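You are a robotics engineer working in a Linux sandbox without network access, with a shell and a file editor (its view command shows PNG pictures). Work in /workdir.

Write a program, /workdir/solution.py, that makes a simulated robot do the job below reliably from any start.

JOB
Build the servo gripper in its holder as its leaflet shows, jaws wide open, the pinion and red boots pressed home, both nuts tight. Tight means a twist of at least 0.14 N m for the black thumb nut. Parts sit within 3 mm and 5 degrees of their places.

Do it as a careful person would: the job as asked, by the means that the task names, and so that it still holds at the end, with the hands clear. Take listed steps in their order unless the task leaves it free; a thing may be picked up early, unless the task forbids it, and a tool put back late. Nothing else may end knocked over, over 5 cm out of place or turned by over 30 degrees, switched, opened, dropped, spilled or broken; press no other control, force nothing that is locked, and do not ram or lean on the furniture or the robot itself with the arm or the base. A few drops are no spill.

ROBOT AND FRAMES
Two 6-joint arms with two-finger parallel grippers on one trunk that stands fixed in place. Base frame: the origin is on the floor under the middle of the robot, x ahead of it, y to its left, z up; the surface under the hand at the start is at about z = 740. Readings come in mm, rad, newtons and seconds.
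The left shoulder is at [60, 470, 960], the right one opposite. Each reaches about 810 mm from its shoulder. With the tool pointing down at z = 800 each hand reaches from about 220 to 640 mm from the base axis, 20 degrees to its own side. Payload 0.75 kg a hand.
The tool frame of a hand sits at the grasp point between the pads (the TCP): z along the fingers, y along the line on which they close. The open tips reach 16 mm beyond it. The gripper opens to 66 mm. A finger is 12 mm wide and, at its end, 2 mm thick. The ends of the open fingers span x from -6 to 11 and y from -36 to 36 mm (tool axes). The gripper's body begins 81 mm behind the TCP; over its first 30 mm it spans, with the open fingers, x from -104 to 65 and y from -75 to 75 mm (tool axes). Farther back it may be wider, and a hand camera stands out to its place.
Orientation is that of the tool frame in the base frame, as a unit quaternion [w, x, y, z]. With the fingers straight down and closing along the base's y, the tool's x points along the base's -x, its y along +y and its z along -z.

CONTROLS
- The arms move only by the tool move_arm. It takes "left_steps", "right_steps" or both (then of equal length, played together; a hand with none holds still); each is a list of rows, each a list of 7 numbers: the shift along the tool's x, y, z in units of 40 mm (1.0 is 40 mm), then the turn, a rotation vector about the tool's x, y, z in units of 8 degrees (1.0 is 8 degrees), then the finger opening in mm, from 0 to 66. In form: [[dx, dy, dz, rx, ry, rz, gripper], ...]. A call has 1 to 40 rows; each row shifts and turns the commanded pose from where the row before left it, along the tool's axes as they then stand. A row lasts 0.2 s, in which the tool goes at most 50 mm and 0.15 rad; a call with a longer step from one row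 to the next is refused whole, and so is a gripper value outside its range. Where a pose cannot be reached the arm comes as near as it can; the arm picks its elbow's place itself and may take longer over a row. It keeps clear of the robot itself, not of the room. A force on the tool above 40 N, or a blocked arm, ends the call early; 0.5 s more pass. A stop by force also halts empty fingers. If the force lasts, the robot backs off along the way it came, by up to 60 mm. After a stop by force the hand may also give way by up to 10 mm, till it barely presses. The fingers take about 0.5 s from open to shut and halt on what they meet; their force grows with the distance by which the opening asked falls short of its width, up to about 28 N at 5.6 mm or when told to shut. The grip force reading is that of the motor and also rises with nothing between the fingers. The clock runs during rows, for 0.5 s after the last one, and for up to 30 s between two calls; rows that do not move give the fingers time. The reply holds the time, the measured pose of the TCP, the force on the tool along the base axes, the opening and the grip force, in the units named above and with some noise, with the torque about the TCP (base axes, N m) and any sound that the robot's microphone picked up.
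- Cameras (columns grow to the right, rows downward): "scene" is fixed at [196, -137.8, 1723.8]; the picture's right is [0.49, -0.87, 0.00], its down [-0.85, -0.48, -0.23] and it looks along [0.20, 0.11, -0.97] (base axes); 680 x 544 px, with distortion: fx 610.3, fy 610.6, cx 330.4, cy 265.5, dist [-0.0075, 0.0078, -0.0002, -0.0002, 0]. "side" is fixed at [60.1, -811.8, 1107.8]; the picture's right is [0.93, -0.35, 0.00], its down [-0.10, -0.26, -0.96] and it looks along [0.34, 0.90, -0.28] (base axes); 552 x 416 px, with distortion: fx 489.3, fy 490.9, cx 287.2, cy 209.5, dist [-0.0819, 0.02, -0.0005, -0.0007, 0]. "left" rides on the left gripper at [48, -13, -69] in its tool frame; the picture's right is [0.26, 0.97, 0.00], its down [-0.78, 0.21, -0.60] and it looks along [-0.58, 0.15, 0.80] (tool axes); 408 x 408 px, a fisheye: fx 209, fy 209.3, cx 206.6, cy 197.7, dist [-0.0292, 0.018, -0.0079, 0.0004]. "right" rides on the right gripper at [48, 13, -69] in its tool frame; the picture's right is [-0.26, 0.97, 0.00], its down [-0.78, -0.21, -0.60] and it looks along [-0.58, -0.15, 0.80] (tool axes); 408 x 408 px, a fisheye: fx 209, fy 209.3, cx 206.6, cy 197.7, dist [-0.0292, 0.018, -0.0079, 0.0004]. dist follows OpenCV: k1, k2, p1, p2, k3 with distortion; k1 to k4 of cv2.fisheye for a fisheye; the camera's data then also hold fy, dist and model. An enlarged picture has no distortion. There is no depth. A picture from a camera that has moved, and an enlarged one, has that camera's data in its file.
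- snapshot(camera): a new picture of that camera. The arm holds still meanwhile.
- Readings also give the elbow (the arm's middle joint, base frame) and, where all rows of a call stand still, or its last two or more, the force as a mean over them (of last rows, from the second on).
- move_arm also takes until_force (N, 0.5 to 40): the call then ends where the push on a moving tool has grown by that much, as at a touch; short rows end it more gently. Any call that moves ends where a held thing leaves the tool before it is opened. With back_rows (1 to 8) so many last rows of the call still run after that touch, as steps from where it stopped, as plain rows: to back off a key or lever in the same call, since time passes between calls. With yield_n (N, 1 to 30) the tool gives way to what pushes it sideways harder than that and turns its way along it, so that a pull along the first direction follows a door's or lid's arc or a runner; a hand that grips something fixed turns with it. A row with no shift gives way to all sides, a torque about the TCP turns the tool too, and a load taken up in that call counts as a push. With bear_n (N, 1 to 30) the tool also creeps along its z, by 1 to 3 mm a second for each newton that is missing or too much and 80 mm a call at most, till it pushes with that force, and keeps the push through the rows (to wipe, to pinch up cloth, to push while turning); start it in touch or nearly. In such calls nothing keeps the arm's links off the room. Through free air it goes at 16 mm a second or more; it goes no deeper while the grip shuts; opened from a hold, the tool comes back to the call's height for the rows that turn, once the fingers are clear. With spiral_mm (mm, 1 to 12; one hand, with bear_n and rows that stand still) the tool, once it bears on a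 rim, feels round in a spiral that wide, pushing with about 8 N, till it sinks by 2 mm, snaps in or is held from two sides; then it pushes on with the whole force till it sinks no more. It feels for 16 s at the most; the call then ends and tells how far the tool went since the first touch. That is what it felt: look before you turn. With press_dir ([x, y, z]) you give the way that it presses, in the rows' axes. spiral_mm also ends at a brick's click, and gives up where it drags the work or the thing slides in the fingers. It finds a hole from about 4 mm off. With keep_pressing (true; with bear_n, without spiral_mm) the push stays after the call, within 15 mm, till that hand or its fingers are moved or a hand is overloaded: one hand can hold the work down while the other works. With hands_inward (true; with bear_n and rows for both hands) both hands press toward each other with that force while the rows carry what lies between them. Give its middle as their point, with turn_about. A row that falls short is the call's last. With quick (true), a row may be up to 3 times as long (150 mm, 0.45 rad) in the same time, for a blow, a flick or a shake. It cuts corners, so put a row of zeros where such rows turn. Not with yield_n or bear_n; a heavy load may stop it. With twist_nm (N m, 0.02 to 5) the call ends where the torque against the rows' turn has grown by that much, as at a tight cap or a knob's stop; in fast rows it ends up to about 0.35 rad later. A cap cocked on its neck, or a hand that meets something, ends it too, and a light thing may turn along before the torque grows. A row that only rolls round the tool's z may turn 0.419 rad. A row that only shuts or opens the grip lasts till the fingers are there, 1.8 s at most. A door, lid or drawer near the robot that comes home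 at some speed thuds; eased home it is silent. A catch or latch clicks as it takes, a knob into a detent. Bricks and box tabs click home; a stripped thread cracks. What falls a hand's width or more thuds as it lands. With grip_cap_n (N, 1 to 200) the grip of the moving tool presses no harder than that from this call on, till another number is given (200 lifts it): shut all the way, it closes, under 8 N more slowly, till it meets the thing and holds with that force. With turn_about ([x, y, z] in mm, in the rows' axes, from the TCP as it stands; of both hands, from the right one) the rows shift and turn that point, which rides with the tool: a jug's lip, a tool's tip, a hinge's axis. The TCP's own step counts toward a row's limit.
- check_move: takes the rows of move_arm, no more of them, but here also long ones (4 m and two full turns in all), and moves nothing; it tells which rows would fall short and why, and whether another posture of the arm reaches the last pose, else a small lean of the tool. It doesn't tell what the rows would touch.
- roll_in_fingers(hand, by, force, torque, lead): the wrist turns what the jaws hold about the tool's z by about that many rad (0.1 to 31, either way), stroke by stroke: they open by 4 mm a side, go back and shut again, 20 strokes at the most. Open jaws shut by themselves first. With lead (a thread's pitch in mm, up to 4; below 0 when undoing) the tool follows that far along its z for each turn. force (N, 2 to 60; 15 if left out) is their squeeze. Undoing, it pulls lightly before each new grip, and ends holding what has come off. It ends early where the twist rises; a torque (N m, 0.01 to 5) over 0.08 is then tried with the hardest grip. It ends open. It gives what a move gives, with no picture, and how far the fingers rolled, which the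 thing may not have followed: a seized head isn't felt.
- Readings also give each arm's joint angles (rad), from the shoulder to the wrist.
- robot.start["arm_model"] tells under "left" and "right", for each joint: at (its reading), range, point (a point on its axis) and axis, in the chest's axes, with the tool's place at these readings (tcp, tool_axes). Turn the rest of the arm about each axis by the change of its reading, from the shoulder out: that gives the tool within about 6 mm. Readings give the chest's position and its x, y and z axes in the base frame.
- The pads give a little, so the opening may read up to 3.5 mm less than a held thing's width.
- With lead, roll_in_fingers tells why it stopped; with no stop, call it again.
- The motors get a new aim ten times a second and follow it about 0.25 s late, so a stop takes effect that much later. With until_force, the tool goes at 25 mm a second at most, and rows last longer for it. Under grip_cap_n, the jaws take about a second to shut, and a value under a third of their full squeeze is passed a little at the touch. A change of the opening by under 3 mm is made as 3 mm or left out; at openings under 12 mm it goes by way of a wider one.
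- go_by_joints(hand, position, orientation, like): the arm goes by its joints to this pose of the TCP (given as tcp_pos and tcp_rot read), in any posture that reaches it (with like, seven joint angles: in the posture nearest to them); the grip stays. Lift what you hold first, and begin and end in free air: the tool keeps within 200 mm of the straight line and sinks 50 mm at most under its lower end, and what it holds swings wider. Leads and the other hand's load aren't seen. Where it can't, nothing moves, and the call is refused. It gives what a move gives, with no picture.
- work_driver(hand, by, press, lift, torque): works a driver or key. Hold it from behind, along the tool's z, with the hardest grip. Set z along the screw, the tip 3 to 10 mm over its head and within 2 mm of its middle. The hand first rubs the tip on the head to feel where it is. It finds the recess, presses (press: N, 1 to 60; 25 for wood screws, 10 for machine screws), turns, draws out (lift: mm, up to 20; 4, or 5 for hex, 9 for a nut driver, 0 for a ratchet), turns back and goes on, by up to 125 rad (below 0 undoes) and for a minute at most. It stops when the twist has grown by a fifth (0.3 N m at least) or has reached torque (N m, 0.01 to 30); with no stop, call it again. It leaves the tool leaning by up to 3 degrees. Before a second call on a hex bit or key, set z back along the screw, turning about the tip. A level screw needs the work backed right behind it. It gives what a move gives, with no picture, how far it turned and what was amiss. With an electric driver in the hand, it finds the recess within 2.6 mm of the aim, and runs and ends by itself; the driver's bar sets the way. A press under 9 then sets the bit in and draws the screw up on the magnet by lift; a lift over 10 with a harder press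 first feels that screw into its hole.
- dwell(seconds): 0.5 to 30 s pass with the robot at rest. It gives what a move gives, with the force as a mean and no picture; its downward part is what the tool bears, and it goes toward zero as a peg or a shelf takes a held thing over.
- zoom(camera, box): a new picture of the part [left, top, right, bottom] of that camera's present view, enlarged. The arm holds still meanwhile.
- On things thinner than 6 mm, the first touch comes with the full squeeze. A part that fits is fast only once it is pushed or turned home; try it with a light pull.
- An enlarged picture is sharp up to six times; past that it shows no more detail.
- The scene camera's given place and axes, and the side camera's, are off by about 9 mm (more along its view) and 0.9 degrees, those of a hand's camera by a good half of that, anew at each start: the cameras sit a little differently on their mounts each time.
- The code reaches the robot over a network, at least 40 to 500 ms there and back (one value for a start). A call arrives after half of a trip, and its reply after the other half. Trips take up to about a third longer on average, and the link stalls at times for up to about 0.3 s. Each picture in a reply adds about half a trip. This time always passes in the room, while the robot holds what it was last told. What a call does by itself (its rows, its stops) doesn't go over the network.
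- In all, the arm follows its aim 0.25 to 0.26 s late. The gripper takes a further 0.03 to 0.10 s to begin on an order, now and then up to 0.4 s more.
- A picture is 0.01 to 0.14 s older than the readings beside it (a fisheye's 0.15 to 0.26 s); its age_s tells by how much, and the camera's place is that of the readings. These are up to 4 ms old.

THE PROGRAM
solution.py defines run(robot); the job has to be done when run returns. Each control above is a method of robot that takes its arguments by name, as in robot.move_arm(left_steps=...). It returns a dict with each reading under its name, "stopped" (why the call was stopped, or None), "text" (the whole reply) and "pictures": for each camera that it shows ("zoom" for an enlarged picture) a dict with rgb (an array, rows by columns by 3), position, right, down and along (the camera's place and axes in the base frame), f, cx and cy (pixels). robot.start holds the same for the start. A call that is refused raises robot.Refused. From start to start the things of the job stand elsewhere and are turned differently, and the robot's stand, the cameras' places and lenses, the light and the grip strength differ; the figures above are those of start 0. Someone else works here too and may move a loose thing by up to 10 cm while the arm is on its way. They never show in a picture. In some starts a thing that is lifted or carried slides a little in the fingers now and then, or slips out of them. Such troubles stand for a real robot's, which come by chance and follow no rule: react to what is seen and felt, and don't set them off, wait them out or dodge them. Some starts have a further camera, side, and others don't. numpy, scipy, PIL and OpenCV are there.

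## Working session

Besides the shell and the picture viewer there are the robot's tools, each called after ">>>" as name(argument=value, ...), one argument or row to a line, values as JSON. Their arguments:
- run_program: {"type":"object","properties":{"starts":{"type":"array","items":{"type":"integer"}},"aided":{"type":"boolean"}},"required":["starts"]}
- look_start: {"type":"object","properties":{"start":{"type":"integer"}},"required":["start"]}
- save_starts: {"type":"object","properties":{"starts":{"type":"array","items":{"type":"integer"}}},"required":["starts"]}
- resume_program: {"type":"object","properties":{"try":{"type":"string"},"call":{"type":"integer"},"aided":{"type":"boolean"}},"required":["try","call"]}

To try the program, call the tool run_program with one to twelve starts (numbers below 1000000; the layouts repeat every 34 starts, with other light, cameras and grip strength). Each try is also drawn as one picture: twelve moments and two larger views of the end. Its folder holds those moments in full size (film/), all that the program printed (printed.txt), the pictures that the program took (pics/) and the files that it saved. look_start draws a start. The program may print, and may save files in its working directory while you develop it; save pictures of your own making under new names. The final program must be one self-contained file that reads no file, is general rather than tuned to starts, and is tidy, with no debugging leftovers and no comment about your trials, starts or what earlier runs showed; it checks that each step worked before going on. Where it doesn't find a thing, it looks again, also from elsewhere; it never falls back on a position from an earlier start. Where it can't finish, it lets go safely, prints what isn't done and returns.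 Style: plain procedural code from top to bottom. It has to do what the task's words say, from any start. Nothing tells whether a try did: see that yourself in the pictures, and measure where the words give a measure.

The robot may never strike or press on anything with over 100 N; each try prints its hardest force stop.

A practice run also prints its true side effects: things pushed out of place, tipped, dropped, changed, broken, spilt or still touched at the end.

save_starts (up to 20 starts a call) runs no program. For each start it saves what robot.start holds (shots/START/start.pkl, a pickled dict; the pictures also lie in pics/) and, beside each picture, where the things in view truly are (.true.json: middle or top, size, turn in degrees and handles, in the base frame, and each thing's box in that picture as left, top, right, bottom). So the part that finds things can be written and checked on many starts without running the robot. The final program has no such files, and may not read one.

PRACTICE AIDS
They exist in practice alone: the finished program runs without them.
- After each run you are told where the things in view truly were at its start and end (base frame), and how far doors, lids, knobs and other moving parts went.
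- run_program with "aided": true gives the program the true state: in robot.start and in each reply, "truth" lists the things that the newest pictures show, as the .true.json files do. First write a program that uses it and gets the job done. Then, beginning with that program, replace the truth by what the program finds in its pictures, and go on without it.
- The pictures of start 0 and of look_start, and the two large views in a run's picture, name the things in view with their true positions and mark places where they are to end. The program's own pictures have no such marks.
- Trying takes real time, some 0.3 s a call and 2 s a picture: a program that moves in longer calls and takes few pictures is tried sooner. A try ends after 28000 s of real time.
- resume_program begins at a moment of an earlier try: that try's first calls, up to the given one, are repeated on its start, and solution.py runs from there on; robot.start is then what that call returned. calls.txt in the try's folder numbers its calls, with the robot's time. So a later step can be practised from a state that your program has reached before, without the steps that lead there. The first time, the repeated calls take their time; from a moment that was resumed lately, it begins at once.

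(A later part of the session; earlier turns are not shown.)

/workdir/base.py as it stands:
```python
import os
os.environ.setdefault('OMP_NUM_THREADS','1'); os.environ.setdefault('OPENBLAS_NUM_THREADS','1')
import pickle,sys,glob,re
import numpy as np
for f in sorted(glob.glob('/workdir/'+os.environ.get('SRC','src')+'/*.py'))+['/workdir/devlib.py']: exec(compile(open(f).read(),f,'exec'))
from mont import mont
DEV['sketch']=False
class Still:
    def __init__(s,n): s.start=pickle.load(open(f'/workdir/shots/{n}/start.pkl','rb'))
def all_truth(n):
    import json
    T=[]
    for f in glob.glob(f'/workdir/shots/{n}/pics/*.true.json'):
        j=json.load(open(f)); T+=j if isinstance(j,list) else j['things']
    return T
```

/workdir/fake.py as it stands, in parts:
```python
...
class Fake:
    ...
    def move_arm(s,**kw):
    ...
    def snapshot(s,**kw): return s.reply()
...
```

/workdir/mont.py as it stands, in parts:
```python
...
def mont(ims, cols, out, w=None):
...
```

>>> run_program(
  starts=[20,21,22,23,24,25,26,27,28,29,30,31],
)

```text
start 20: the program ran to its end; ended at 1291 s after 867 calls; force stops 0; side effects: none; picture: runs/039_start20/film.png
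truly, at the start (base frame, mm): gripper servo middle [603.0, -117.0, 761.0], turned 69.0 degrees; guide plate middle [468.0, 82.0, 746.0], turned 27.0 degrees; gripper cover middle [551.0, -212.0, 744.0], turned 138.0 degrees; rack jaw middle [359.0, -107.0, 765.0], turned -52.0 degrees; rack jaw middle [300.0, 19.0, 765.0], turned 14.0 degrees; pinion middle [287.0, -227.0, 752.0], turned 122.0 degrees; finger boot middle [285.0, 109.0, 749.0], turned -29.0 degrees; black thumb nut middle [401.0, -221.0, 748.0], turned 118.0 degrees; finger boot middle [578.0, 7.0, 749.0], turned -160.0 degrees; black thumb nut middle [453.0, -160.0, 748.0], turned -30.0 degrees; gripper housing middle [485.0, -55.0, 778.0], turned -90.0 degrees; battery middle [328.0, -325.0, 747.0], turned -86.0 degrees; battery middle [286.0, -325.0, 747.0], turned -93.0 degrees; yellow gear motor middle [405.0, -325.0, 751.0], turned -90.0 degrees; rover wheel middle [406.0, -405.0, 771.0], turned 0.0 degrees; bumper middle [303.0, -435.0, 749.0], turned -96.0 degrees
truly, at the end (base frame, mm): gripper servo middle [485.0, -65.0, 769.0], turned -90.0 degrees; guide plate middle [485.0, -55.0, 792.0], turned 91.0 degrees; gripper cover middle [484.0, -56.0, 802.0], turned 90.0 degrees; rack jaw middle [491.0, -70.0, 814.0], turned -89.0 degrees; rack jaw middle [479.0, -41.0, 814.0], turned 91.0 degrees; pinion middle [485.0, -55.0, 798.0], turned 0.0 degrees; finger boot middle [485.0, -96.0, 831.0], turned 90.0 degrees; black thumb nut middle [452.0, -55.0, 814.0], turned 132.0 degrees; finger boot middle [485.0, -15.0, 833.0], turned 90.0 degrees; black thumb nut middle [518.0, -55.0, 814.0], turned -92.0 degrees; bumper middle [303.0, -435.0, 749.0], turned -96.0 degrees; spacer sleeve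 middle [310.0, -520.0, 754.0], turned 90.0 degrees; rover wheel middle [406.0, -405.0, 771.0], turned 0.0 degrees; spacer sleeve middle [316.0, -570.0, 754.0], turned 90.0 degrees; battery middle [286.0, -325.0, 747.0], turned -93.0 degrees; spacer sleeve middle [310.0, -620.0, 754.0], turned 90.0 degrees
The gripper is built.

start 21: the program ran to its end; ended at 1292 s after 871 calls; force stops 0; side effects: none; picture: runs/039_start21/film.png
truly, at the start (base frame, mm): gripper servo middle [530.0, -218.0, 761.0], turned -172.0 degrees; guide plate middle [575.0, 67.0, 746.0], turned 87.0 degrees; gripper cover middle [588.0, -143.0, 744.0], turned -29.0 degrees; rack jaw middle [345.0, -193.0, 765.0], turned -52.0 degrees; rack jaw middle [339.0, -94.0, 765.0], turned 94.0 degrees; pinion middle [388.0, -13.0, 752.0], turned -23.0 degrees; finger boot middle [482.0, 42.0, 749.0], turned -165.0 degrees; black thumb nut middle [391.0, 34.0, 748.0], turned 94.0 degrees; finger boot middle [279.0, -146.0, 749.0], turned 86.0 degrees; black thumb nut middle [432.0, -148.0, 748.0], turned 135.0 degrees; gripper housing middle [485.0, -55.0, 778.0], turned -90.0 degrees; battery middle [328.0, -325.0, 747.0], turned -86.0 degrees; yellow gear motor middle [405.0, -325.0, 751.0], turned -90.0 degrees; battery middle [286.0, -325.0, 747.0], turned -93.0 degrees; rover wheel middle [406.0, -405.0, 771.0], turned 0.0 degrees; bumper middle [303.0, -435.0, 749.0], turned -96.0 degrees
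truly, at the end (base frame, mm): gripper servo middle [486.0, -64.0, 769.0], turned -90.0 degrees; guide plate middle [486.0, -54.0, 792.0], turned 90.0 degrees; gripper cover middle [485.0, -55.0, 802.0], turned -90.0 degrees; rack jaw middle [492.0, -69.0, 814.0], turned -89.0 degrees; rack jaw middle [480.0, -40.0, 814.0], turned 90.0 degrees; pinion middle [486.0, -54.0, 798.0], turned 1.0 degrees; finger boot middle [486.0, -15.0, 831.0], turned 90.0 degrees; black thumb nut middle [519.0, -54.0, 814.0], turned 26.0 degrees; finger boot middle [486.0, -94.0, 831.0], turned -89.0 degrees; black thumb nut middle [453.0, -54.0, 814.0], turned 139.0 degrees; bumper middle [303.0, -435.0, 749.0], turned -96.0 degrees; spacer sleeve middle [310.0, -520.0, 754.0], turned 90.0 degrees; rover wheel middle [406.0, -405.0, 771.0], turned 0.0 degrees; spacer sleeve middle [316.0, -570.0, 754.0], turned 90.0 degrees; spacer sleeve middle [310.0, -620.0, 754.0], turned 90.0 degrees; battery middle [286.0, -325.0, 747.0], turned -93.0 degrees
The gripper is built.

start 22: the program ran to its end; ended at 1421 s after 832 calls; force stops 0; side effects: none; picture: runs/039_start22/film.png
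truly, at the start (base frame, mm): gripper servo middle [431.0, 212.0, 761.0], turned 97.0 degrees; guide plate middle [572.0, 213.0, 746.0], turned -109.0 degrees; gripper cover middle [519.0, -30.0, 744.0], turned -57.0 degrees; rack jaw middle [377.0, -47.0, 765.0], turned 52.0 degrees; rack jaw middle [339.0, 207.0, 765.0], turned 45.0 degrees; pinion middle [480.0, 204.0, 752.0], turned 137.0 degrees; finger boot middle [398.0, 66.0, 749.0], turned -60.0 degrees; black thumb nut middle [335.0, 103.0, 748.0], turned 178.0 degrees; finger boot middle [305.0, -92.0, 749.0], turned -154.0 degrees; black thumb nut middle [585.0, 103.0, 748.0], turned -84.0 degrees; battery middle [286.0, -175.0, 747.0], turned -93.0 degrees; battery middle [328.0, -175.0, 747.0], turned -86.0 degrees; yellow gear motor middle [405.0, -175.0, 751.0], turned -90.0 degrees; rover wheel middle [406.0, -255.0, 771.0], turned 0.0 degrees; bumper middle [303.0, -285.0, 749.0], turned -96.0 degrees; gripper housing middle [485.0, 95.0, 778.0], turned -90.0 degrees
truly, at the end (base frame, mm): gripper servo middle [485.0, 85.0, 769.0], turned -91.0 degrees; guide plate middle [485.0, 95.0, 792.0], turned -90.0 degrees; gripper cover middle [484.0, 95.0, 802.0], turned 89.0 degrees; rack jaw middle [479.0, 109.0, 814.0], turned 90.0 degrees; rack jaw middle [491.0, 80.0, 814.0], turned -90.0 degrees; pinion middle [485.0, 95.0, 798.0], turned -151.0 degrees; finger boot middle [485.0, 134.0, 831.0], turned 91.0 degrees; black thumb nut middle [518.0, 95.0, 814.0], turned 103.0 degrees; finger boot middle [485.0, 55.0, 831.0], turned -90.0 degrees; black thumb nut middle [452.0, 95.0, 814.0], turned -24.0 degrees; spacer sleeve middle [310.0, -470.0, 754.0], turned 90.0 degrees; spacer sleeve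 middle [316.0, -420.0, 754.0], turned 90.0 degrees; spacer sleeve middle [310.0, -370.0, 754.0], turned 90.0 degrees; rover chassis middle [480.0, -420.0, 780.0], turned -90.0 degrees; bumper middle [303.0, -285.0, 749.0], turned -96.0 degrees; rover wheel middle [406.0, -255.0, 771.0], turned 0.0 degrees
The gripper is built.

start 23: the program ran to its end; ended at 1588 s after 912 calls; force stops 0; side effects: none; picture: runs/039_start23/film.png
truly, at the start (base frame, mm): gripper servo middle [569.0, -59.0, 761.0], turned 55.0 degrees; guide plate middle [493.0, 182.0, 746.0], turned -101.0 degrees; gripper cover middle [350.0, -139.0, 744.0], turned 52.0 degrees; rack jaw middle [363.0, -5.0, 765.0], turned 170.0 degrees; rack jaw middle [273.0, 135.0, 765.0], turned -63.0 degrees; pinion middle [447.0, -134.0, 752.0], turned -38.0 degrees; finger boot middle [577.0, 148.0, 749.0], turned -155.0 degrees; black thumb nut middle [307.0, 51.0, 748.0], turned 61.0 degrees; finger boot middle [372.0, 72.0, 749.0], turned -158.0 degrees; black thumb nut middle [404.0, -55.0, 748.0], turned 51.0 degrees; battery middle [328.0, -225.0, 747.0], turned -86.0 degrees; yellow gear motor middle [405.0, -225.0, 751.0], turned -90.0 degrees; battery middle [286.0, -225.0, 747.0], turned -93.0 degrees; gripper housing middle [485.0, 45.0, 778.0], turned -90.0 degrees; rover wheel middle [406.0, -305.0, 771.0], turned 0.0 degrees; bumper middle [303.0, -335.0, 749.0], turned -96.0 degrees
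truly, at the end (base frame, mm): gripper servo middle [485.0, 36.0, 769.0], turned -90.0 degrees; guide plate middle [485.0, 45.0, 792.0], turned -90.0 degrees; gripper cover middle [484.0, 45.0, 802.0], turned 90.0 degrees; rack jaw middle [491.0, 30.0, 814.0], turned -89.0 degrees; rack jaw middle [479.0, 61.0, 814.0], turned 90.0 degrees; pinion middle [485.0, 46.0, 798.0], turned 15.0 degrees; finger boot middle [484.0, 86.0, 831.0], turned 90.0 degrees; black thumb nut middle [518.0, 45.0, 814.0], turned 101.0 degrees; finger boot middle [485.0, 5.0, 831.0], turned 92.0 degrees; black thumb nut middle [452.0, 45.0, 814.0], turned 82.0 degrees; spacer sleeve middle [316.0, -470.0, 754.0], turned 90.0 degrees; spacer sleeve middle [310.0, -420.0, 754.0], turned 90.0 degrees; spacer sleeve middle [310.0, -520.0, 754.0], turned 90.0 degrees; bumper middle [303.0, -335.0, 749.0], turned -96.0 degrees; rover chassis middle [480.0, -470.0, 780.0], turned -90.0 degrees; rover wheel middle [406.0, -305.0, 771.0], turned 0.0 degrees
The gripper is built.

start 24: the program ran to its end; ended at 1357 s after 878 calls; force stops 0; side effects: none; picture: runs/039_start24/film.png
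truly, at the start (base frame, mm): gripper servo middle [485.0, -112.0, 761.0], turned 80.0 degrees; guide plate middle [554.0, 165.0, 746.0], turned -25.0 degrees; gripper cover middle [370.0, -82.0, 744.0], turned -167.0 degrees; rack jaw middle [390.0, 147.0, 765.0], turned 5.0 degrees; rack jaw middle [340.0, 48.0, 765.0], turned 43.0 degrees; pinion middle [277.0, 132.0, 752.0], turned 164.0 degrees; finger boot middle [324.0, 146.0, 749.0], turned -150.0 degrees; black thumb nut middle [296.0, -27.0, 748.0], turned -24.0 degrees; finger boot middle [586.0, -52.0, 749.0], turned -18.0 degrees; black thumb nut middle [575.0, 68.0, 748.0], turned -179.0 degrees; battery middle [328.0, -225.0, 747.0], turned -86.0 degrees; battery middle [286.0, -225.0, 747.0], turned -93.0 degrees; yellow gear motor middle [405.0, -225.0, 751.0], turned -90.0 degrees; gripper housing middle [485.0, 45.0, 778.0], turned -90.0 degrees; rover wheel middle [406.0, -305.0, 771.0], turned 0.0 degrees; bumper middle [303.0, -335.0, 749.0], turned -96.0 degrees
truly, at the end (base frame, mm): gripper servo middle [485.0, 35.0, 769.0], turned -90.0 degrees; guide plate middle [486.0, 45.0, 792.0], turned -90.0 degrees; gripper cover middle [485.0, 45.0, 802.0], turned -91.0 degrees; rack jaw middle [479.0, 60.0, 814.0], turned 90.0 degrees; rack jaw middle [491.0, 31.0, 814.0], turned -90.0 degrees; pinion middle [485.0, 45.0, 798.0], turned -105.0 degrees; finger boot middle [485.0, 6.0, 831.0], turned 91.0 degrees; black thumb nut middle [518.0, 45.0, 814.0], turned -2.0 degrees; finger boot middle [485.0, 85.0, 831.0], turned 90.0 degrees; black thumb nut middle [452.0, 45.0, 814.0], turned -76.0 degrees; spacer sleeve middle [316.0, -470.0, 754.0], turned 90.0 degrees; spacer sleeve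 middle [310.0, -520.0, 754.0], turned 90.0 degrees; spacer sleeve middle [310.0, -420.0, 754.0], turned 90.0 degrees; bumper middle [303.0, -335.0, 749.0], turned -96.0 degrees; rover chassis middle [480.0, -470.0, 780.0], turned -90.0 degrees; rover wheel middle [406.0, -305.0, 771.0], turned 0.0 degrees
The gripper is built.

start 25: the program ran to its end; ended at 1331 s after 854 calls; force stops 0; side effects: none; picture: runs/039_start25/film.png
truly, at the start (base frame, mm): gripper servo middle [410.0, 102.0, 761.0], turned -72.0 degrees; guide plate middle [532.0, 234.0, 746.0], turned 11.0 degrees; gripper cover middle [351.0, 12.0, 744.0], turned 61.0 degrees; rack jaw middle [421.0, 256.0, 765.0], turned -71.0 degrees; rack jaw middle [288.0, 168.0, 765.0], turned 37.0 degrees; pinion middle [389.0, -101.0, 752.0], turned 17.0 degrees; finger boot middle [446.0, -114.0, 749.0], turned -144.0 degrees; black thumb nut middle [387.0, 183.0, 748.0], turned 170.0 degrees; finger boot middle [362.0, 103.0, 749.0], turned 74.0 degrees; black thumb nut middle [346.0, 255.0, 748.0], turned 151.0 degrees; battery middle [328.0, -175.0, 747.0], turned -86.0 degrees; battery middle [286.0, -175.0, 747.0], turned -93.0 degrees; yellow gear motor middle [405.0, -175.0, 751.0], turned -90.0 degrees; rover wheel middle [406.0, -255.0, 771.0], turned 0.0 degrees; gripper housing middle [485.0, 95.0, 778.0], turned -90.0 degrees; bumper middle [303.0, -285.0, 749.0], turned -96.0 degrees
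truly, at the end (base frame, mm): gripper servo middle [485.0, 85.0, 769.0], turned -89.0 degrees; guide plate middle [485.0, 95.0, 792.0], turned -89.0 degrees; gripper cover middle [484.0, 95.0, 802.0], turned 90.0 degrees; rack jaw middle [492.0, 80.0, 814.0], turned -90.0 degrees; rack jaw middle [479.0, 110.0, 814.0], turned 90.0 degrees; pinion middle [485.0, 95.0, 798.0], turned -30.0 degrees; finger boot middle [485.0, 135.0, 831.0], turned 91.0 degrees; black thumb nut middle [452.0, 95.0, 814.0], turned 156.0 degrees; finger boot middle [486.0, 55.0, 831.0], turned 90.0 degrees; black thumb nut middle [518.0, 95.0, 814.0], turned -106.0 degrees; spacer sleeve middle [310.0, -470.0, 754.0], turned 90.0 degrees; spacer sleeve middle [316.0, -420.0, 754.0], turned 90.0 degrees; spacer sleeve middle [310.0, -370.0, 754.0], turned 90.0 degrees; rover chassis middle [480.0, -420.0, 780.0], turned -90.0 degrees; bumper middle [303.0, -285.0, 749.0], turned -96.0 degrees; rover wheel middle [406.0, -255.0, 771.0], turned 0.0 degrees
The gripper is built.

start 26: the program ran to its end; ended at 935 s after 703 calls; force stops 0; side effects: none; picture: runs/039_start26/film.png
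truly, at the start (base frame, mm): gripper servo middle [632.0, -168.0, 761.0], turned -171.0 degrees; guide plate middle [522.0, 118.0, 746.0], turned -80.0 degrees; gripper cover middle [432.0, -109.0, 744.0], turned -115.0 degrees; rack jaw middle [320.0, 47.0, 765.0], turned 159.0 degrees; rack jaw middle [336.0, -85.0, 765.0], turned -80.0 degrees; pinion middle [396.0, 16.0, 752.0], turned 86.0 degrees; finger boot middle [345.0, 127.0, 749.0], turned -165.0 degrees; black thumb nut middle [604.0, -100.0, 748.0], turned 170.0 degrees; finger boot middle [338.0, -169.0, 749.0], turned -139.0 degrees; black thumb nut middle [628.0, 15.0, 748.0], turned -116.0 degrees; battery middle [378.0, -275.0, 747.0], turned -86.0 degrees; yellow gear motor middle [455.0, -275.0, 751.0], turned -90.0 degrees; battery middle [336.0, -275.0, 747.0], turned -93.0 degrees; rover wheel middle [456.0, -355.0, 771.0], turned 0.0 degrees; bumper middle [353.0, -385.0, 749.0], turned -96.0 degrees; controller deck middle [596.0, -296.0, 750.0], turned -93.0 degrees
truly, at the end (base frame, mm): gripper servo middle [535.0, -15.0, 769.0], turned -90.0 degrees; guide plate middle [536.0, -5.0, 792.0], turned -90.0 degrees; gripper cover middle [535.0, -5.0, 802.0], turned -90.0 degrees; rack jaw middle [530.0, 6.0, 814.0], turned 90.0 degrees; rack jaw middle [542.0, -15.0, 814.0], turned -90.0 degrees; pinion middle [535.0, -5.0, 798.0], turned 165.0 degrees; finger boot middle [345.0, 127.0, 749.0], turned -165.0 degrees; black thumb nut middle [568.0, -5.0, 814.0], turned 109.0 degrees; finger boot middle [338.0, -169.0, 749.0], turned -139.0 degrees; black thumb nut middle [628.0, 15.0, 748.0], turned -116.0 degrees; spacer sleeve middle [360.0, -470.0, 754.0], turned 90.0 degrees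; spacer sleeve middle [366.0, -520.0, 754.0], turned 90.0 degrees; bumper middle [353.0, -385.0, 749.0], turned -96.0 degrees; spacer sleeve middle [360.0, -570.0, 754.0], turned 90.0 degrees; rover wheel middle [456.0, -355.0, 771.0], turned 0.0 degrees; battery middle [336.0, -275.0, 747.0], turned -93.0 degrees
not built in: nut, boot, boot

start 27: the program ran to its end; ended at 1975 s after 1033 calls; force stops 0; side effects: none; picture: runs/039_start27/film.png
truly, at the start (base frame, mm): gripper servo middle [524.0, -99.0, 761.0], turned 71.0 degrees; guide plate middle [556.0, 158.0, 746.0], turned -11.0 degrees; gripper cover middle [374.0, -111.0, 744.0], turned 167.0 degrees; rack jaw middle [401.0, 183.0, 765.0], turned 114.0 degrees; rack jaw middle [333.0, 61.0, 765.0], turned 81.0 degrees; pinion middle [277.0, -53.0, 752.0], turned -141.0 degrees; finger boot middle [275.0, 151.0, 749.0], turned 112.0 degrees; black thumb nut middle [343.0, 180.0, 748.0], turned -37.0 degrees; finger boot middle [474.0, -92.0, 749.0], turned 111.0 degrees; black thumb nut middle [600.0, -134.0, 748.0], turned 156.0 degrees; battery middle [328.0, -225.0, 747.0], turned -86.0 degrees; gripper housing middle [485.0, 45.0, 778.0], turned -90.0 degrees; battery middle [286.0, -225.0, 747.0], turned -93.0 degrees; yellow gear motor middle [405.0, -225.0, 751.0], turned -90.0 degrees; rover wheel middle [406.0, -305.0, 771.0], turned 0.0 degrees; bumper middle [303.0, -335.0, 749.0], turned -96.0 degrees
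truly, at the end (base frame, mm): gripper servo middle [485.0, 35.0, 769.0], turned -91.0 degrees; guide plate middle [485.0, 45.0, 792.0], turned -90.0 degrees; gripper cover middle [484.0, 45.0, 802.0], turned -91.0 degrees; rack jaw middle [479.0, 60.0, 814.0], turned 90.0 degrees; rack jaw middle [492.0, 30.0, 814.0], turned -90.0 degrees; pinion middle [485.0, 45.0, 798.0], turned -61.0 degrees; finger boot middle [486.0, 5.0, 831.0], turned 90.0 degrees; black thumb nut middle [518.0, 45.0, 814.0], turned 173.0 degrees; finger boot middle [485.0, 85.0, 831.0], turned -90.0 degrees; black thumb nut middle [452.0, 45.0, 814.0], turned -175.0 degrees; spacer sleeve middle [316.0, -470.0, 754.0], turned 90.0 degrees; spacer sleeve middle [310.0, -520.0, 754.0], turned 90.0 degrees; spacer sleeve middle [310.0, -420.0, 754.0], turned 90.0 degrees; bumper middle [303.0, -335.0, 749.0], turned -96.0 degrees; rover chassis middle [480.0, -470.0, 780.0], turned -90.0 degrees; rover wheel middle [406.0, -305.0, 771.0], turned 0.0 degrees
The gripper is built.

start 28: the program ran to its end; ended at 1440 s after 981 calls; force stops 0; side effects: none; picture: runs/039_start28/film.png
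truly, at the start (base frame, mm): gripper servo middle [584.0, -175.0, 761.0], turned 54.0 degrees; guide plate middle [547.0, 135.0, 746.0], turned -10.0 degrees; gripper cover middle [437.0, -89.0, 744.0], turned -89.0 degrees; rack jaw middle [410.0, 22.0, 765.0], turned -156.0 degrees; rack jaw middle [325.0, 5.0, 765.0], turned 16.0 degrees; pinion middle [627.0, -36.0, 752.0], turned -167.0 degrees; finger boot middle [432.0, 131.0, 749.0], turned -174.0 degrees; black thumb nut middle [646.0, -93.0, 748.0], turned 94.0 degrees; finger boot middle [318.0, 156.0, 749.0], turned -127.0 degrees; black thumb nut middle [585.0, -99.0, 748.0], turned 35.0 degrees; battery middle [336.0, -275.0, 747.0], turned -93.0 degrees; battery middle [378.0, -275.0, 747.0], turned -86.0 degrees; yellow gear motor middle [455.0, -275.0, 751.0], turned -90.0 degrees; rover wheel middle [456.0, -355.0, 771.0], turned 0.0 degrees; gripper housing middle [535.0, -5.0, 778.0], turned -90.0 degrees; bumper middle [353.0, -385.0, 749.0], turned -96.0 degrees
truly, at the end (base frame, mm): gripper servo middle [535.0, -14.0, 769.0], turned -90.0 degrees; guide plate middle [535.0, -5.0, 792.0], turned -90.0 degrees; gripper cover middle [534.0, -5.0, 802.0], turned -90.0 degrees; rack jaw middle [529.0, 11.0, 814.0], turned 91.0 degrees; rack jaw middle [541.0, -19.0, 814.0], turned -90.0 degrees; pinion middle [535.0, -4.0, 798.0], turned 178.0 degrees; finger boot middle [535.0, 36.0, 831.0], turned 91.0 degrees; black thumb nut middle [502.0, -5.0, 814.0], turned 57.0 degrees; finger boot middle [535.0, -44.0, 831.0], turned 90.0 degrees; black thumb nut middle [568.0, -5.0, 814.0], turned -47.0 degrees; spacer sleeve middle [360.0, -470.0, 754.0], turned 90.0 degrees; spacer sleeve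 middle [366.0, -520.0, 754.0], turned 90.0 degrees; bumper middle [353.0, -385.0, 749.0], turned -96.0 degrees; spacer sleeve middle [360.0, -570.0, 754.0], turned 90.0 degrees; rover wheel middle [456.0, -355.0, 771.0], turned 0.0 degrees; battery middle [336.0, -275.0, 747.0], turned -93.0 degrees
The gripper is built.

start 29: the program ran to its end; ended at 1499 s after 828 calls; force stops 0; side effects: none; picture: runs/039_start29/film.png
truly, at the start (base frame, mm): gripper servo middle [290.0, -248.0, 761.0], turned 162.0 degrees; guide plate middle [506.0, 92.0, 746.0], turned 95.0 degrees; gripper cover middle [374.0, -187.0, 744.0], turned 88.0 degrees; rack jaw middle [368.0, 69.0, 765.0], turned -143.0 degrees; rack jaw middle [339.0, -94.0, 765.0], turned 9.0 degrees; pinion middle [592.0, 92.0, 752.0], turned 47.0 degrees; finger boot middle [538.0, -152.0, 749.0], turned 180.0 degrees; black thumb nut middle [476.0, -158.0, 748.0], turned -102.0 degrees; finger boot middle [309.0, -19.0, 749.0], turned 121.0 degrees; black thumb nut middle [373.0, -22.0, 748.0], turned -68.0 degrees; gripper housing middle [485.0, -55.0, 778.0], turned -90.0 degrees; rover wheel middle [406.0, -405.0, 771.0], turned 0.0 degrees; yellow gear motor middle [405.0, -325.0, 751.0], turned -90.0 degrees; battery middle [328.0, -325.0, 747.0], turned -86.0 degrees; controller deck middle [546.0, -346.0, 750.0], turned -93.0 degrees; bumper middle [303.0, -435.0, 749.0], turned -96.0 degrees
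truly, at the end (base frame, mm): gripper servo middle [485.0, -65.0, 769.0], turned -90.0 degrees; guide plate middle [485.0, -55.0, 792.0], turned 91.0 degrees; gripper cover middle [484.0, -55.0, 802.0], turned -90.0 degrees; rack jaw middle [479.0, -40.0, 814.0], turned 91.0 degrees; rack jaw middle [491.0, -70.0, 814.0], turned -90.0 degrees; pinion middle [485.0, -55.0, 798.0], turned 0.0 degrees; finger boot middle [484.0, -15.0, 831.0], turned 91.0 degrees; black thumb nut middle [452.0, -55.0, 814.0], turned -114.0 degrees; finger boot middle [485.0, -95.0, 831.0], turned -90.0 degrees; black thumb nut middle [518.0, -55.0, 814.0], turned -64.0 degrees; spacer sleeve middle [310.0, -520.0, 754.0], turned 90.0 degrees; bumper middle [303.0, -435.0, 749.0], turned -96.0 degrees; rover wheel middle [406.0, -405.0, 771.0], turned 0.0 degrees; spacer sleeve middle [316.0, -570.0, 754.0], turned 90.0 degrees; spacer sleeve middle [310.0, -620.0, 754.0], turned 90.0 degrees; battery middle [286.0, -325.0, 747.0], turned -93.0 degrees
The gripper is built.

start 30: the program ran to its end; ended at 1317 s after 860 calls; force stops 0; side effects: none; picture: runs/039_start30/film.png
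truly, at the start (base frame, mm): gripper servo middle [583.0, 43.0, 761.0], turned -104.0 degrees; guide plate middle [499.0, 180.0, 746.0], turned -82.0 degrees; gripper cover middle [470.0, -133.0, 744.0], turned -74.0 degrees; rack jaw middle [367.0, 79.0, 765.0], turned -73.0 degrees; rack jaw middle [405.0, 180.0, 765.0], turned 66.0 degrees; pinion middle [327.0, 9.0, 752.0], turned -20.0 degrees; finger boot middle [311.0, -79.0, 749.0], turned 59.0 degrees; black thumb nut middle [285.0, 31.0, 748.0], turned -87.0 degrees; finger boot middle [554.0, -71.0, 749.0], turned 166.0 degrees; black thumb nut middle [342.0, 197.0, 748.0], turned 159.0 degrees; battery middle [328.0, -225.0, 747.0], turned -86.0 degrees; battery middle [286.0, -225.0, 747.0], turned -93.0 degrees; yellow gear motor middle [405.0, -225.0, 751.0], turned -90.0 degrees; rover wheel middle [406.0, -305.0, 771.0], turned 0.0 degrees; bumper middle [303.0, -335.0, 749.0], turned -96.0 degrees; gripper housing middle [485.0, 45.0, 778.0], turned -90.0 degrees
truly, at the end (base frame, mm): gripper servo middle [485.0, 35.0, 769.0], turned -90.0 degrees; guide plate middle [485.0, 45.0, 792.0], turned -90.0 degrees; gripper cover middle [484.0, 45.0, 802.0], turned -90.0 degrees; rack jaw middle [479.0, 60.0, 814.0], turned 90.0 degrees; rack jaw middle [491.0, 30.0, 814.0], turned -90.0 degrees; pinion middle [485.0, 45.0, 798.0], turned -105.0 degrees; finger boot middle [485.0, 5.0, 831.0], turned -90.0 degrees; black thumb nut middle [452.0, 45.0, 814.0], turned 75.0 degrees; finger boot middle [485.0, 85.0, 831.0], turned 90.0 degrees; black thumb nut middle [518.0, 45.0, 814.0], turned -150.0 degrees; spacer sleeve middle [316.0, -470.0, 754.0], turned 90.0 degrees; spacer sleeve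 middle [310.0, -420.0, 754.0], turned 90.0 degrees; spacer sleeve middle [310.0, -520.0, 754.0], turned 90.0 degrees; bumper middle [303.0, -335.0, 749.0], turned -96.0 degrees; rover chassis middle [480.0, -470.0, 780.0], turned -90.0 degrees; rover wheel middle [406.0, -305.0, 771.0], turned 0.0 degrees
The gripper is built.

start 31: the program ran to its end; ended at 1586 s after 928 calls; force stops 0; side effects: none; picture: runs/039_start31/film.png
truly, at the start (base frame, mm): gripper servo middle [602.0, 114.0, 761.0], turned 82.0 degrees; guide plate middle [450.0, 167.0, 746.0], turned -108.0 degrees; gripper cover middle [419.0, -69.0, 744.0], turned -103.0 degrees; rack jaw middle [419.0, -141.0, 765.0], turned 154.0 degrees; rack jaw middle [319.0, 190.0, 765.0], turned 2.0 degrees; pinion middle [325.0, 44.0, 752.0], turned 110.0 degrees; finger boot middle [300.0, -145.0, 749.0], turned -115.0 degrees; black thumb nut middle [299.0, -89.0, 748.0], turned -168.0 degrees; finger boot middle [375.0, 43.0, 749.0], turned -44.0 degrees; black thumb nut middle [607.0, -58.0, 748.0], turned 105.0 degrees; battery middle [328.0, -225.0, 747.0], turned -86.0 degrees; battery middle [286.0, -225.0, 747.0], turned -93.0 degrees; yellow gear motor middle [405.0, -225.0, 751.0], turned -90.0 degrees; gripper housing middle [485.0, 45.0, 778.0], turned -90.0 degrees; rover wheel middle [406.0, -305.0, 771.0], turned 0.0 degrees; bumper middle [303.0, -335.0, 749.0], turned -96.0 degrees
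truly, at the end (base frame, mm): gripper servo middle [423.0, 13.0, 780.0], turned -19.0 degrees; guide plate middle [408.0, 17.0, 800.0], turned -19.0 degrees; gripper cover middle [406.0, 15.0, 810.0], turned -19.0 degrees; rack jaw middle [403.0, 22.0, 822.0], turned -19.0 degrees; rack jaw middle [386.0, 15.0, 817.0], turned 161.0 degrees; pinion middle [406.0, 16.0, 805.0], turned 176.0 degrees; finger boot middle [300.0, -145.0, 749.0], turned -115.0 degrees; black thumb nut middle [413.0, 47.0, 824.0], turned -76.0 degrees; finger boot middle [367.0, 47.0, 749.0], turned -99.0 degrees; black thumb nut middle [445.0, 41.0, 815.0], turned 61.0 degrees; spacer sleeve middle [316.0, -470.0, 754.0], turned 90.0 degrees; spacer sleeve middle [310.0, -420.0, 754.0], turned 90.0 degrees; spacer sleeve middle [310.0, -520.0, 754.0], turned 90.0 degrees; bumper middle [303.0, -335.0, 749.0], turned -96.0 degrees; rover chassis middle [480.0, -470.0, 780.0], turned -90.0 degrees; rover wheel middle [406.0, -305.0, 771.0], turned 0.0 degrees
not built in: nut, boot, boot
```

View /workdir/runs/039_start31/film.png

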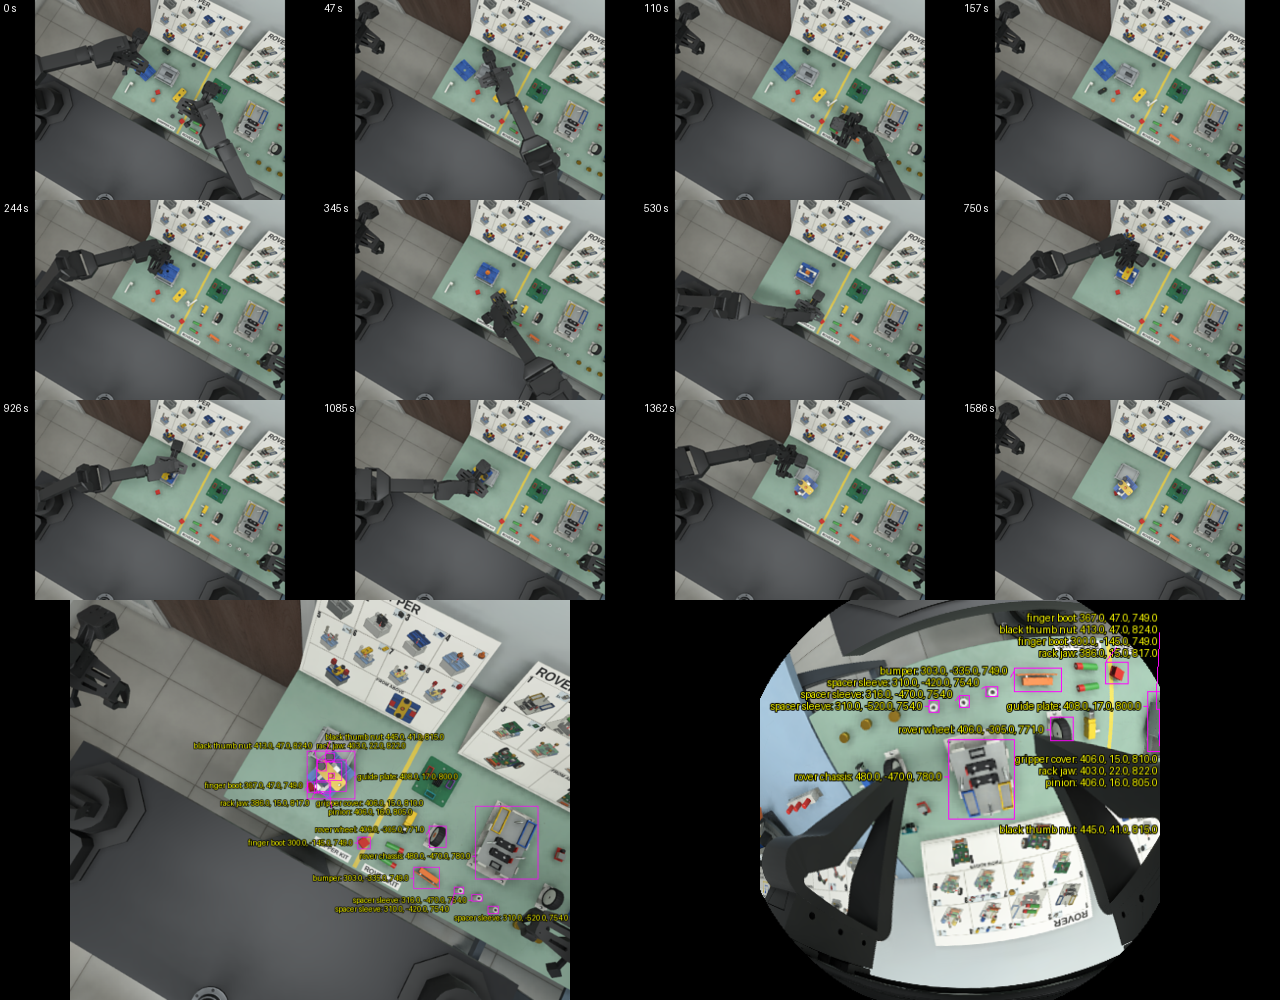

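```bash
cd /workdir; ls runs/039_start31; ls runs/039_start31/pics | wc -l; wc -l runs/039_start31/calls.txt; sed -n 1,6p runs/039_start31/calls.txt | cut -c1-300; ls runs/039_start31/pics | head; cat replay.py | head -40
```

```text
calls.txt
film
film.png
pics
printed.txt
solution.py
638
928 runs/039_start31/calls.txt
1 2.8 s move_arm
2 5.9 s move_arm
3 6.1 s zoom
4 8.7 s zoom
5 9.7 s zoom
6 15.0 s move_arm
000_left.json
000_left.png
000_right.json
000_right.png
000_scene.json
000_scene.png
000_side.json
000_side.png
004_zoom.json
004_zoom.png
# feeds a recorded try's replies and pictures back to the code, to work on the estimator offline
from base import *
import base,json
from PIL import Image
class Replay:
    class Refused(Exception): pass
    def __init__(s,run):
        s.calls=pickle.load(open(f'/workdir/runs/{run}/rec.pkl','rb')); s.dir=f'/workdir/runs/{run}/pics'
        s.zooms=sorted(glob.glob(s.dir+'/*_zoom.png'),key=lambda f:int(f.split('/')[-1].split('_')[0])); s.i=0; s.z=0
        s.start=s.calls[0][2]
        for k,p in s.start['pictures'].items(): p['rgb']=np.array(Image.open(f'{s.dir}/000_{k}.png').convert('RGB'))
    def __getattr__(s,name):
        def call(**kw):
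            s.i+=1; n,k,r=s.calls[s.i]
            assert n==name,(s.i,n,name)
            if n=='zoom': r['pictures']['zoom']['rgb']=np.array(Image.open(s.zooms[s.z]).convert('RGB')); s.z+=1
            return r
        return call
```

```bash
cd /workdir; python3 - <<'E'
import glob,json
Z=sorted(glob.glob('runs/039_start31/pics/*_zoom.png'),key=lambda f:int(f.split('/')[-1].split('_')[0]))
C=[l.split() for l in open('runs/039_start31/calls.txt')]
zc=[c for c in C if c[3]=='zoom']
print(len(Z),len(zc),set(c[3] for c in C))
for f,c in zip(Z,zc):
    if 700<float(c[1])<1400: print(f.split('/')[-1][:-9],c[0],c[1],end=' | ')
print(open(Z[0][:-4]+'.json').read()[:600])
E
cat mont.py
```

```text
315 315 {'zoom', 'move_arm'}
617 565 945.9 | 618 566 946.4 | 620 568 950.9 | 621 569 951.3 | 623 571 957.8 | 624 572 958.5 | 629 577 963.7 | 632 580 967.3 | 635 583 972.4 | 636 584 972.8 | 638 586 974.6 | 639 587 975.0 | 649 596 988.2 | 650 597 988.6 | 656 603 997.2 | 657 604 997.8 | 660 607 1006.8 | 661 608 1007.4 | 663 610 1011.3 | 664 611 1011.8 | 666 613 1016.1 | 667 614 1016.6 | 668 615 1017.3 | 670 617 1023.1 | 673 619 1027.1 | 675 621 1033.5 | 680 626 1038.5 | 683 629 1042.1 | 686 632 1046.6 | 687 633 1047.0 | 689 635 1049.3 | 690 636 1049.7 | 704 650 1067.9 | 705 651 1068.3 | 711 657 1079.0 | 712 658 1079.5 | 715 660 1085.2 | 716 661 1085.7 | 718 663 1089.6 | 719 664 1090.1 | 721 666 1094.3 | 722 667 1094.8 | 723 668 1095.3 | 724 669 1095.9 | 725 670 1097.8 | 727 672 1103.6 | 729 674 1107.6 | 731 676 1115.5 | 736 681 1125.5 | 737 682 1126.0 | 738 683 1126.5 | 739 684 1127.1 | 740 685 1129.0 | 742 687 1134.7 | 744 689 1138.7 | 747 691 1152.1 | 755 699 1167.8 | 756 700 1168.2 | 757 701 1168.8 | 758 702 1169.4 | 759 703 1171.2 | 761 705 1177.1 | 763 707 1181.1 | 765 709 1189.3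 | 770 714 1198.9 | 771 715 1199.4 | 772 716 1199.9 | 773 717 1200.6 | 774 718 1202.6 | 776 720 1208.4 | 778 722 1212.4 | 781 724 1225.2 | 786 729 1237.6 | 787 730 1238.1 | 788 731 1238.6 | 789 732 1239.2 | 790 733 1241.0 | 792 735 1246.8 | 794 737 1250.8 | 797 740 1264.9 | 808 751 1281.0 | 809 752 1281.4 | 810 753 1282.0 | 811 754 1282.6 | 813 756 1288.3 | 816 758 1292.3 | 818 760 1302.9 | 823 765 1308.1 | 826 768 1311.7 | 830 772 1324.0 | 831 773 1324.4 | 833 775 1326.1 | 834 776 1326.5 | 848 790 1344.4 | 849 791 1344.8 | 855 797 1353.6 | 856 798 1354.1 | 858 800 1357.4 | 859 801 1357.9 | 862 803 1361.8 | 863 804 1362.3 | 865 806 1366.6 | 866 807 1367.1 | 867 808 1367.7 | 868 809 1368.2 | 869 810 1369.9 | 871 812 1376.3 | 873 814 1380.4 | 875 816 1391.0 | 880 821 1396.9 | {"position": [217.9, -23.0, 1716.5], "right": [0.4783, -0.8782, 0.0], "down": [-0.8695, -0.4735, -0.1408], "along": [0.1237, 0.0673, -0.99], "f": 485.5, "cx": 330.2, "cy": 266.0, "age_s": 0.023}
import sys, cv2, numpy as np
def mont(ims, cols, out, w=None):
    ims=[cv2.imread(i) if isinstance(i,str) else i for i in ims]
    if w: ims=[cv2.resize(i,(w,int(round(i.shape[0]*w/i.shape[1]))),interpolation=cv2.INTER_AREA if w<i.shape[1] else cv2.INTER_CUBIC) for i in ims]
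    H=max(i.shape[0] for i in ims); W=max(i.shape[1] for i in ims)
    rows=(len(ims)+cols-1)//cols
    o=np.zeros((rows*H,cols*W,3),np.uint8)
    for k,i in enumerate(ims):
        o[k//cols*H:k//cols*H+i.shape[0],k%cols*W:k%cols*W+i.shape[1]]=i
    cv2.imwrite(out,o)
if __name__=='__main__':
    mont(sys.argv[4:],int(sys.argv[2]),sys.argv[1],int(sys.argv[3]))
```

```bash
cd /workdir; cat > zm.py <<'E'
import glob,sys,cv2,numpy as np
from mont import mont
run,a,b=sys.argv[1],int(sys.argv[2]),int(sys.argv[3]); step=int(sys.argv[4]) if len(sys.argv)>4 else 1
Z=sorted(glob.glob(f'runs/{run}/pics/*_zoom.png'),key=lambda f:int(f.split('/')[-1].split('_')[0]))
zc=[c for c in (l.split() for l in open(f'runs/{run}/calls.txt')) if c[3]=='zoom']
ims=[]
for f,c in list(zip(Z,zc)):
    if a<=int(c[0])<=b:
        im=cv2.imread(f); im=(255*(im/255)**.7).astype(np.uint8); s=250/max(im.shape[:2]); im=cv2.resize(im,None,fx=s,fy=s,interpolation=cv2.INTER_AREA)
        cv2.putText(im,'%s %ss'%(c[0],c[1]),(3,14),0,.5,(0,255,255),1); ims.append(im)
mont(ims[::step],6,'v/a.png')
E
python3 zm.py 039_start31 565 662; awk '$1>=560 && $1<=662 {printf "%s:%s%s ",$1,$2,substr($4,1,1)}' runs/039_start31/calls.txt
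```

```text
560:940.9m 561:942.0m 562:942.9m 563:944.0m 564:945.7m 565:945.9z 566:946.4z 567:950.7m 568:950.9z 569:951.3z 570:957.7m 571:957.8z 572:958.5z 573:959.9m 574:961.1m 575:962.5m 576:963.5m 577:963.7z 578:965.3m 579:967.2m 580:967.3z 581:969.7m 582:972.2m 583:972.4z 584:972.8z 585:974.5m 586:974.6z 587:975.0z 588:976.4m 589:977.3m 590:978.2m 591:979.1m 592:980.0m 593:981.5m 594:982.6m 595:988.0m 596:988.2z 597:988.6z 598:991.5m 599:992.8m 600:993.9m 601:995.2m 602:997.1m 603:997.2z 604:997.8z 605:1002.8m 606:1006.7m 607:1006.8z 608:1007.4z 609:1011.1m 610:1011.3z 611:1011.8z 612:1016.0m 613:1016.1z 614:1016.6z 615:1017.3z 616:1023.0m 617:1023.1z 618:1027.0m 619:1027.1z 620:1033.2m 621:1033.5z 622:1035.0m 623:1036.3m 624:1037.4m 625:1038.3m 626:1038.5z 627:1040.0m 628:1041.9m 629:1042.1z 630:1043.5m 631:1046.5m 632:1046.6z 633:1047.0z 634:1049.2m 635:1049.3z 636:1049.7z 637:1051.2m 638:1052.1m 639:1053.0m 640:1053.9m 641:1054.7m 642:1055.6m 643:1056.6m 644:1057.5m 645:1058.4m 646:1059.3m 647:1060.8m 648:1062.2m 649:1067.8m 650:1067.9z 651:1068.3z 652:1073.6m 653:1074.8m 654:1075.9m 655:1077.2m 656:1078.9m 657:1079.0z 658:1079.5z 659:1085.0m 660:1085.2z 661:1085.7z 662:1089.4m 
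```

View /workdir/v/a.png

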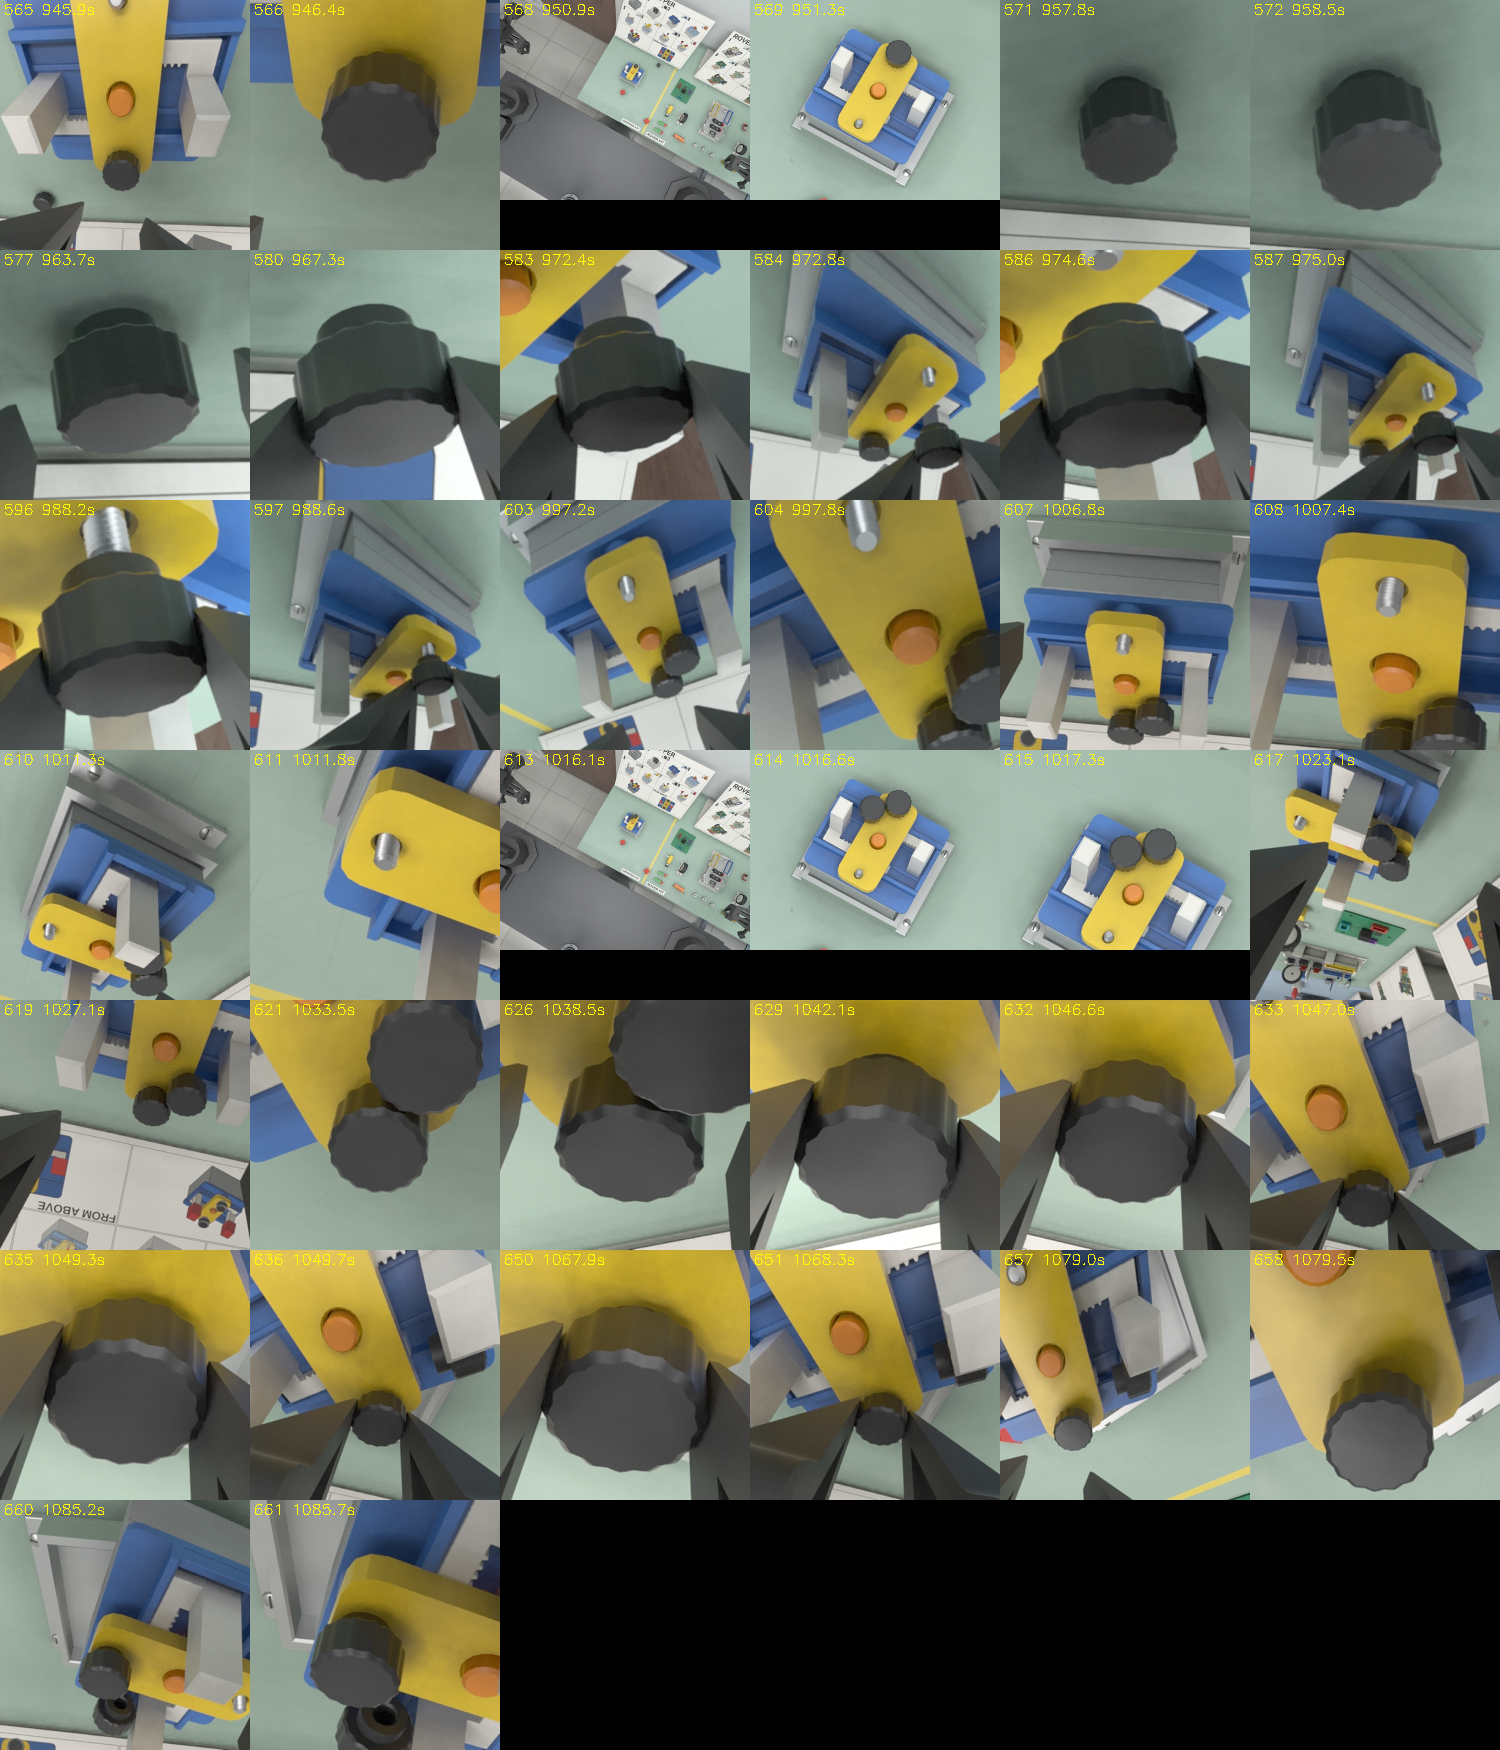

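```bash
cd /workdir; cat > solution.py <<'E'
import numpy as np, cv2
def show(robot,tag):
    r=robot.snapshot(camera='left'); cv2.imwrite(tag+'.png',r['pictures']['left']['rgb'][...,::-1])
    s=robot.snapshot(camera='scene')
    print(tag,[(t['name'][:9],t['centre'],t['yaw'],t['tilt'],t['foot_top_z']) for t in r['truth'] if 'nut' in t['name']],r['left_opening'] if 'left_opening' in r else '')
def run(robot):
    s=robot.start
    print(s['text'][:900])
    show(robot,'a')
    r=robot.move_arm(left_steps=[[0,0,0,0,0,0,0]]*2); print(r['left_opening'],r['left_wrist_force'])
    show(robot,'b')
    r=robot.move_arm(left_steps=[[0,0,0,0,0,0,28.5]]); print(r['left_opening'],r['left_wrist_force'])
    show(robot,'c')
E
```

```text
(no output)
```

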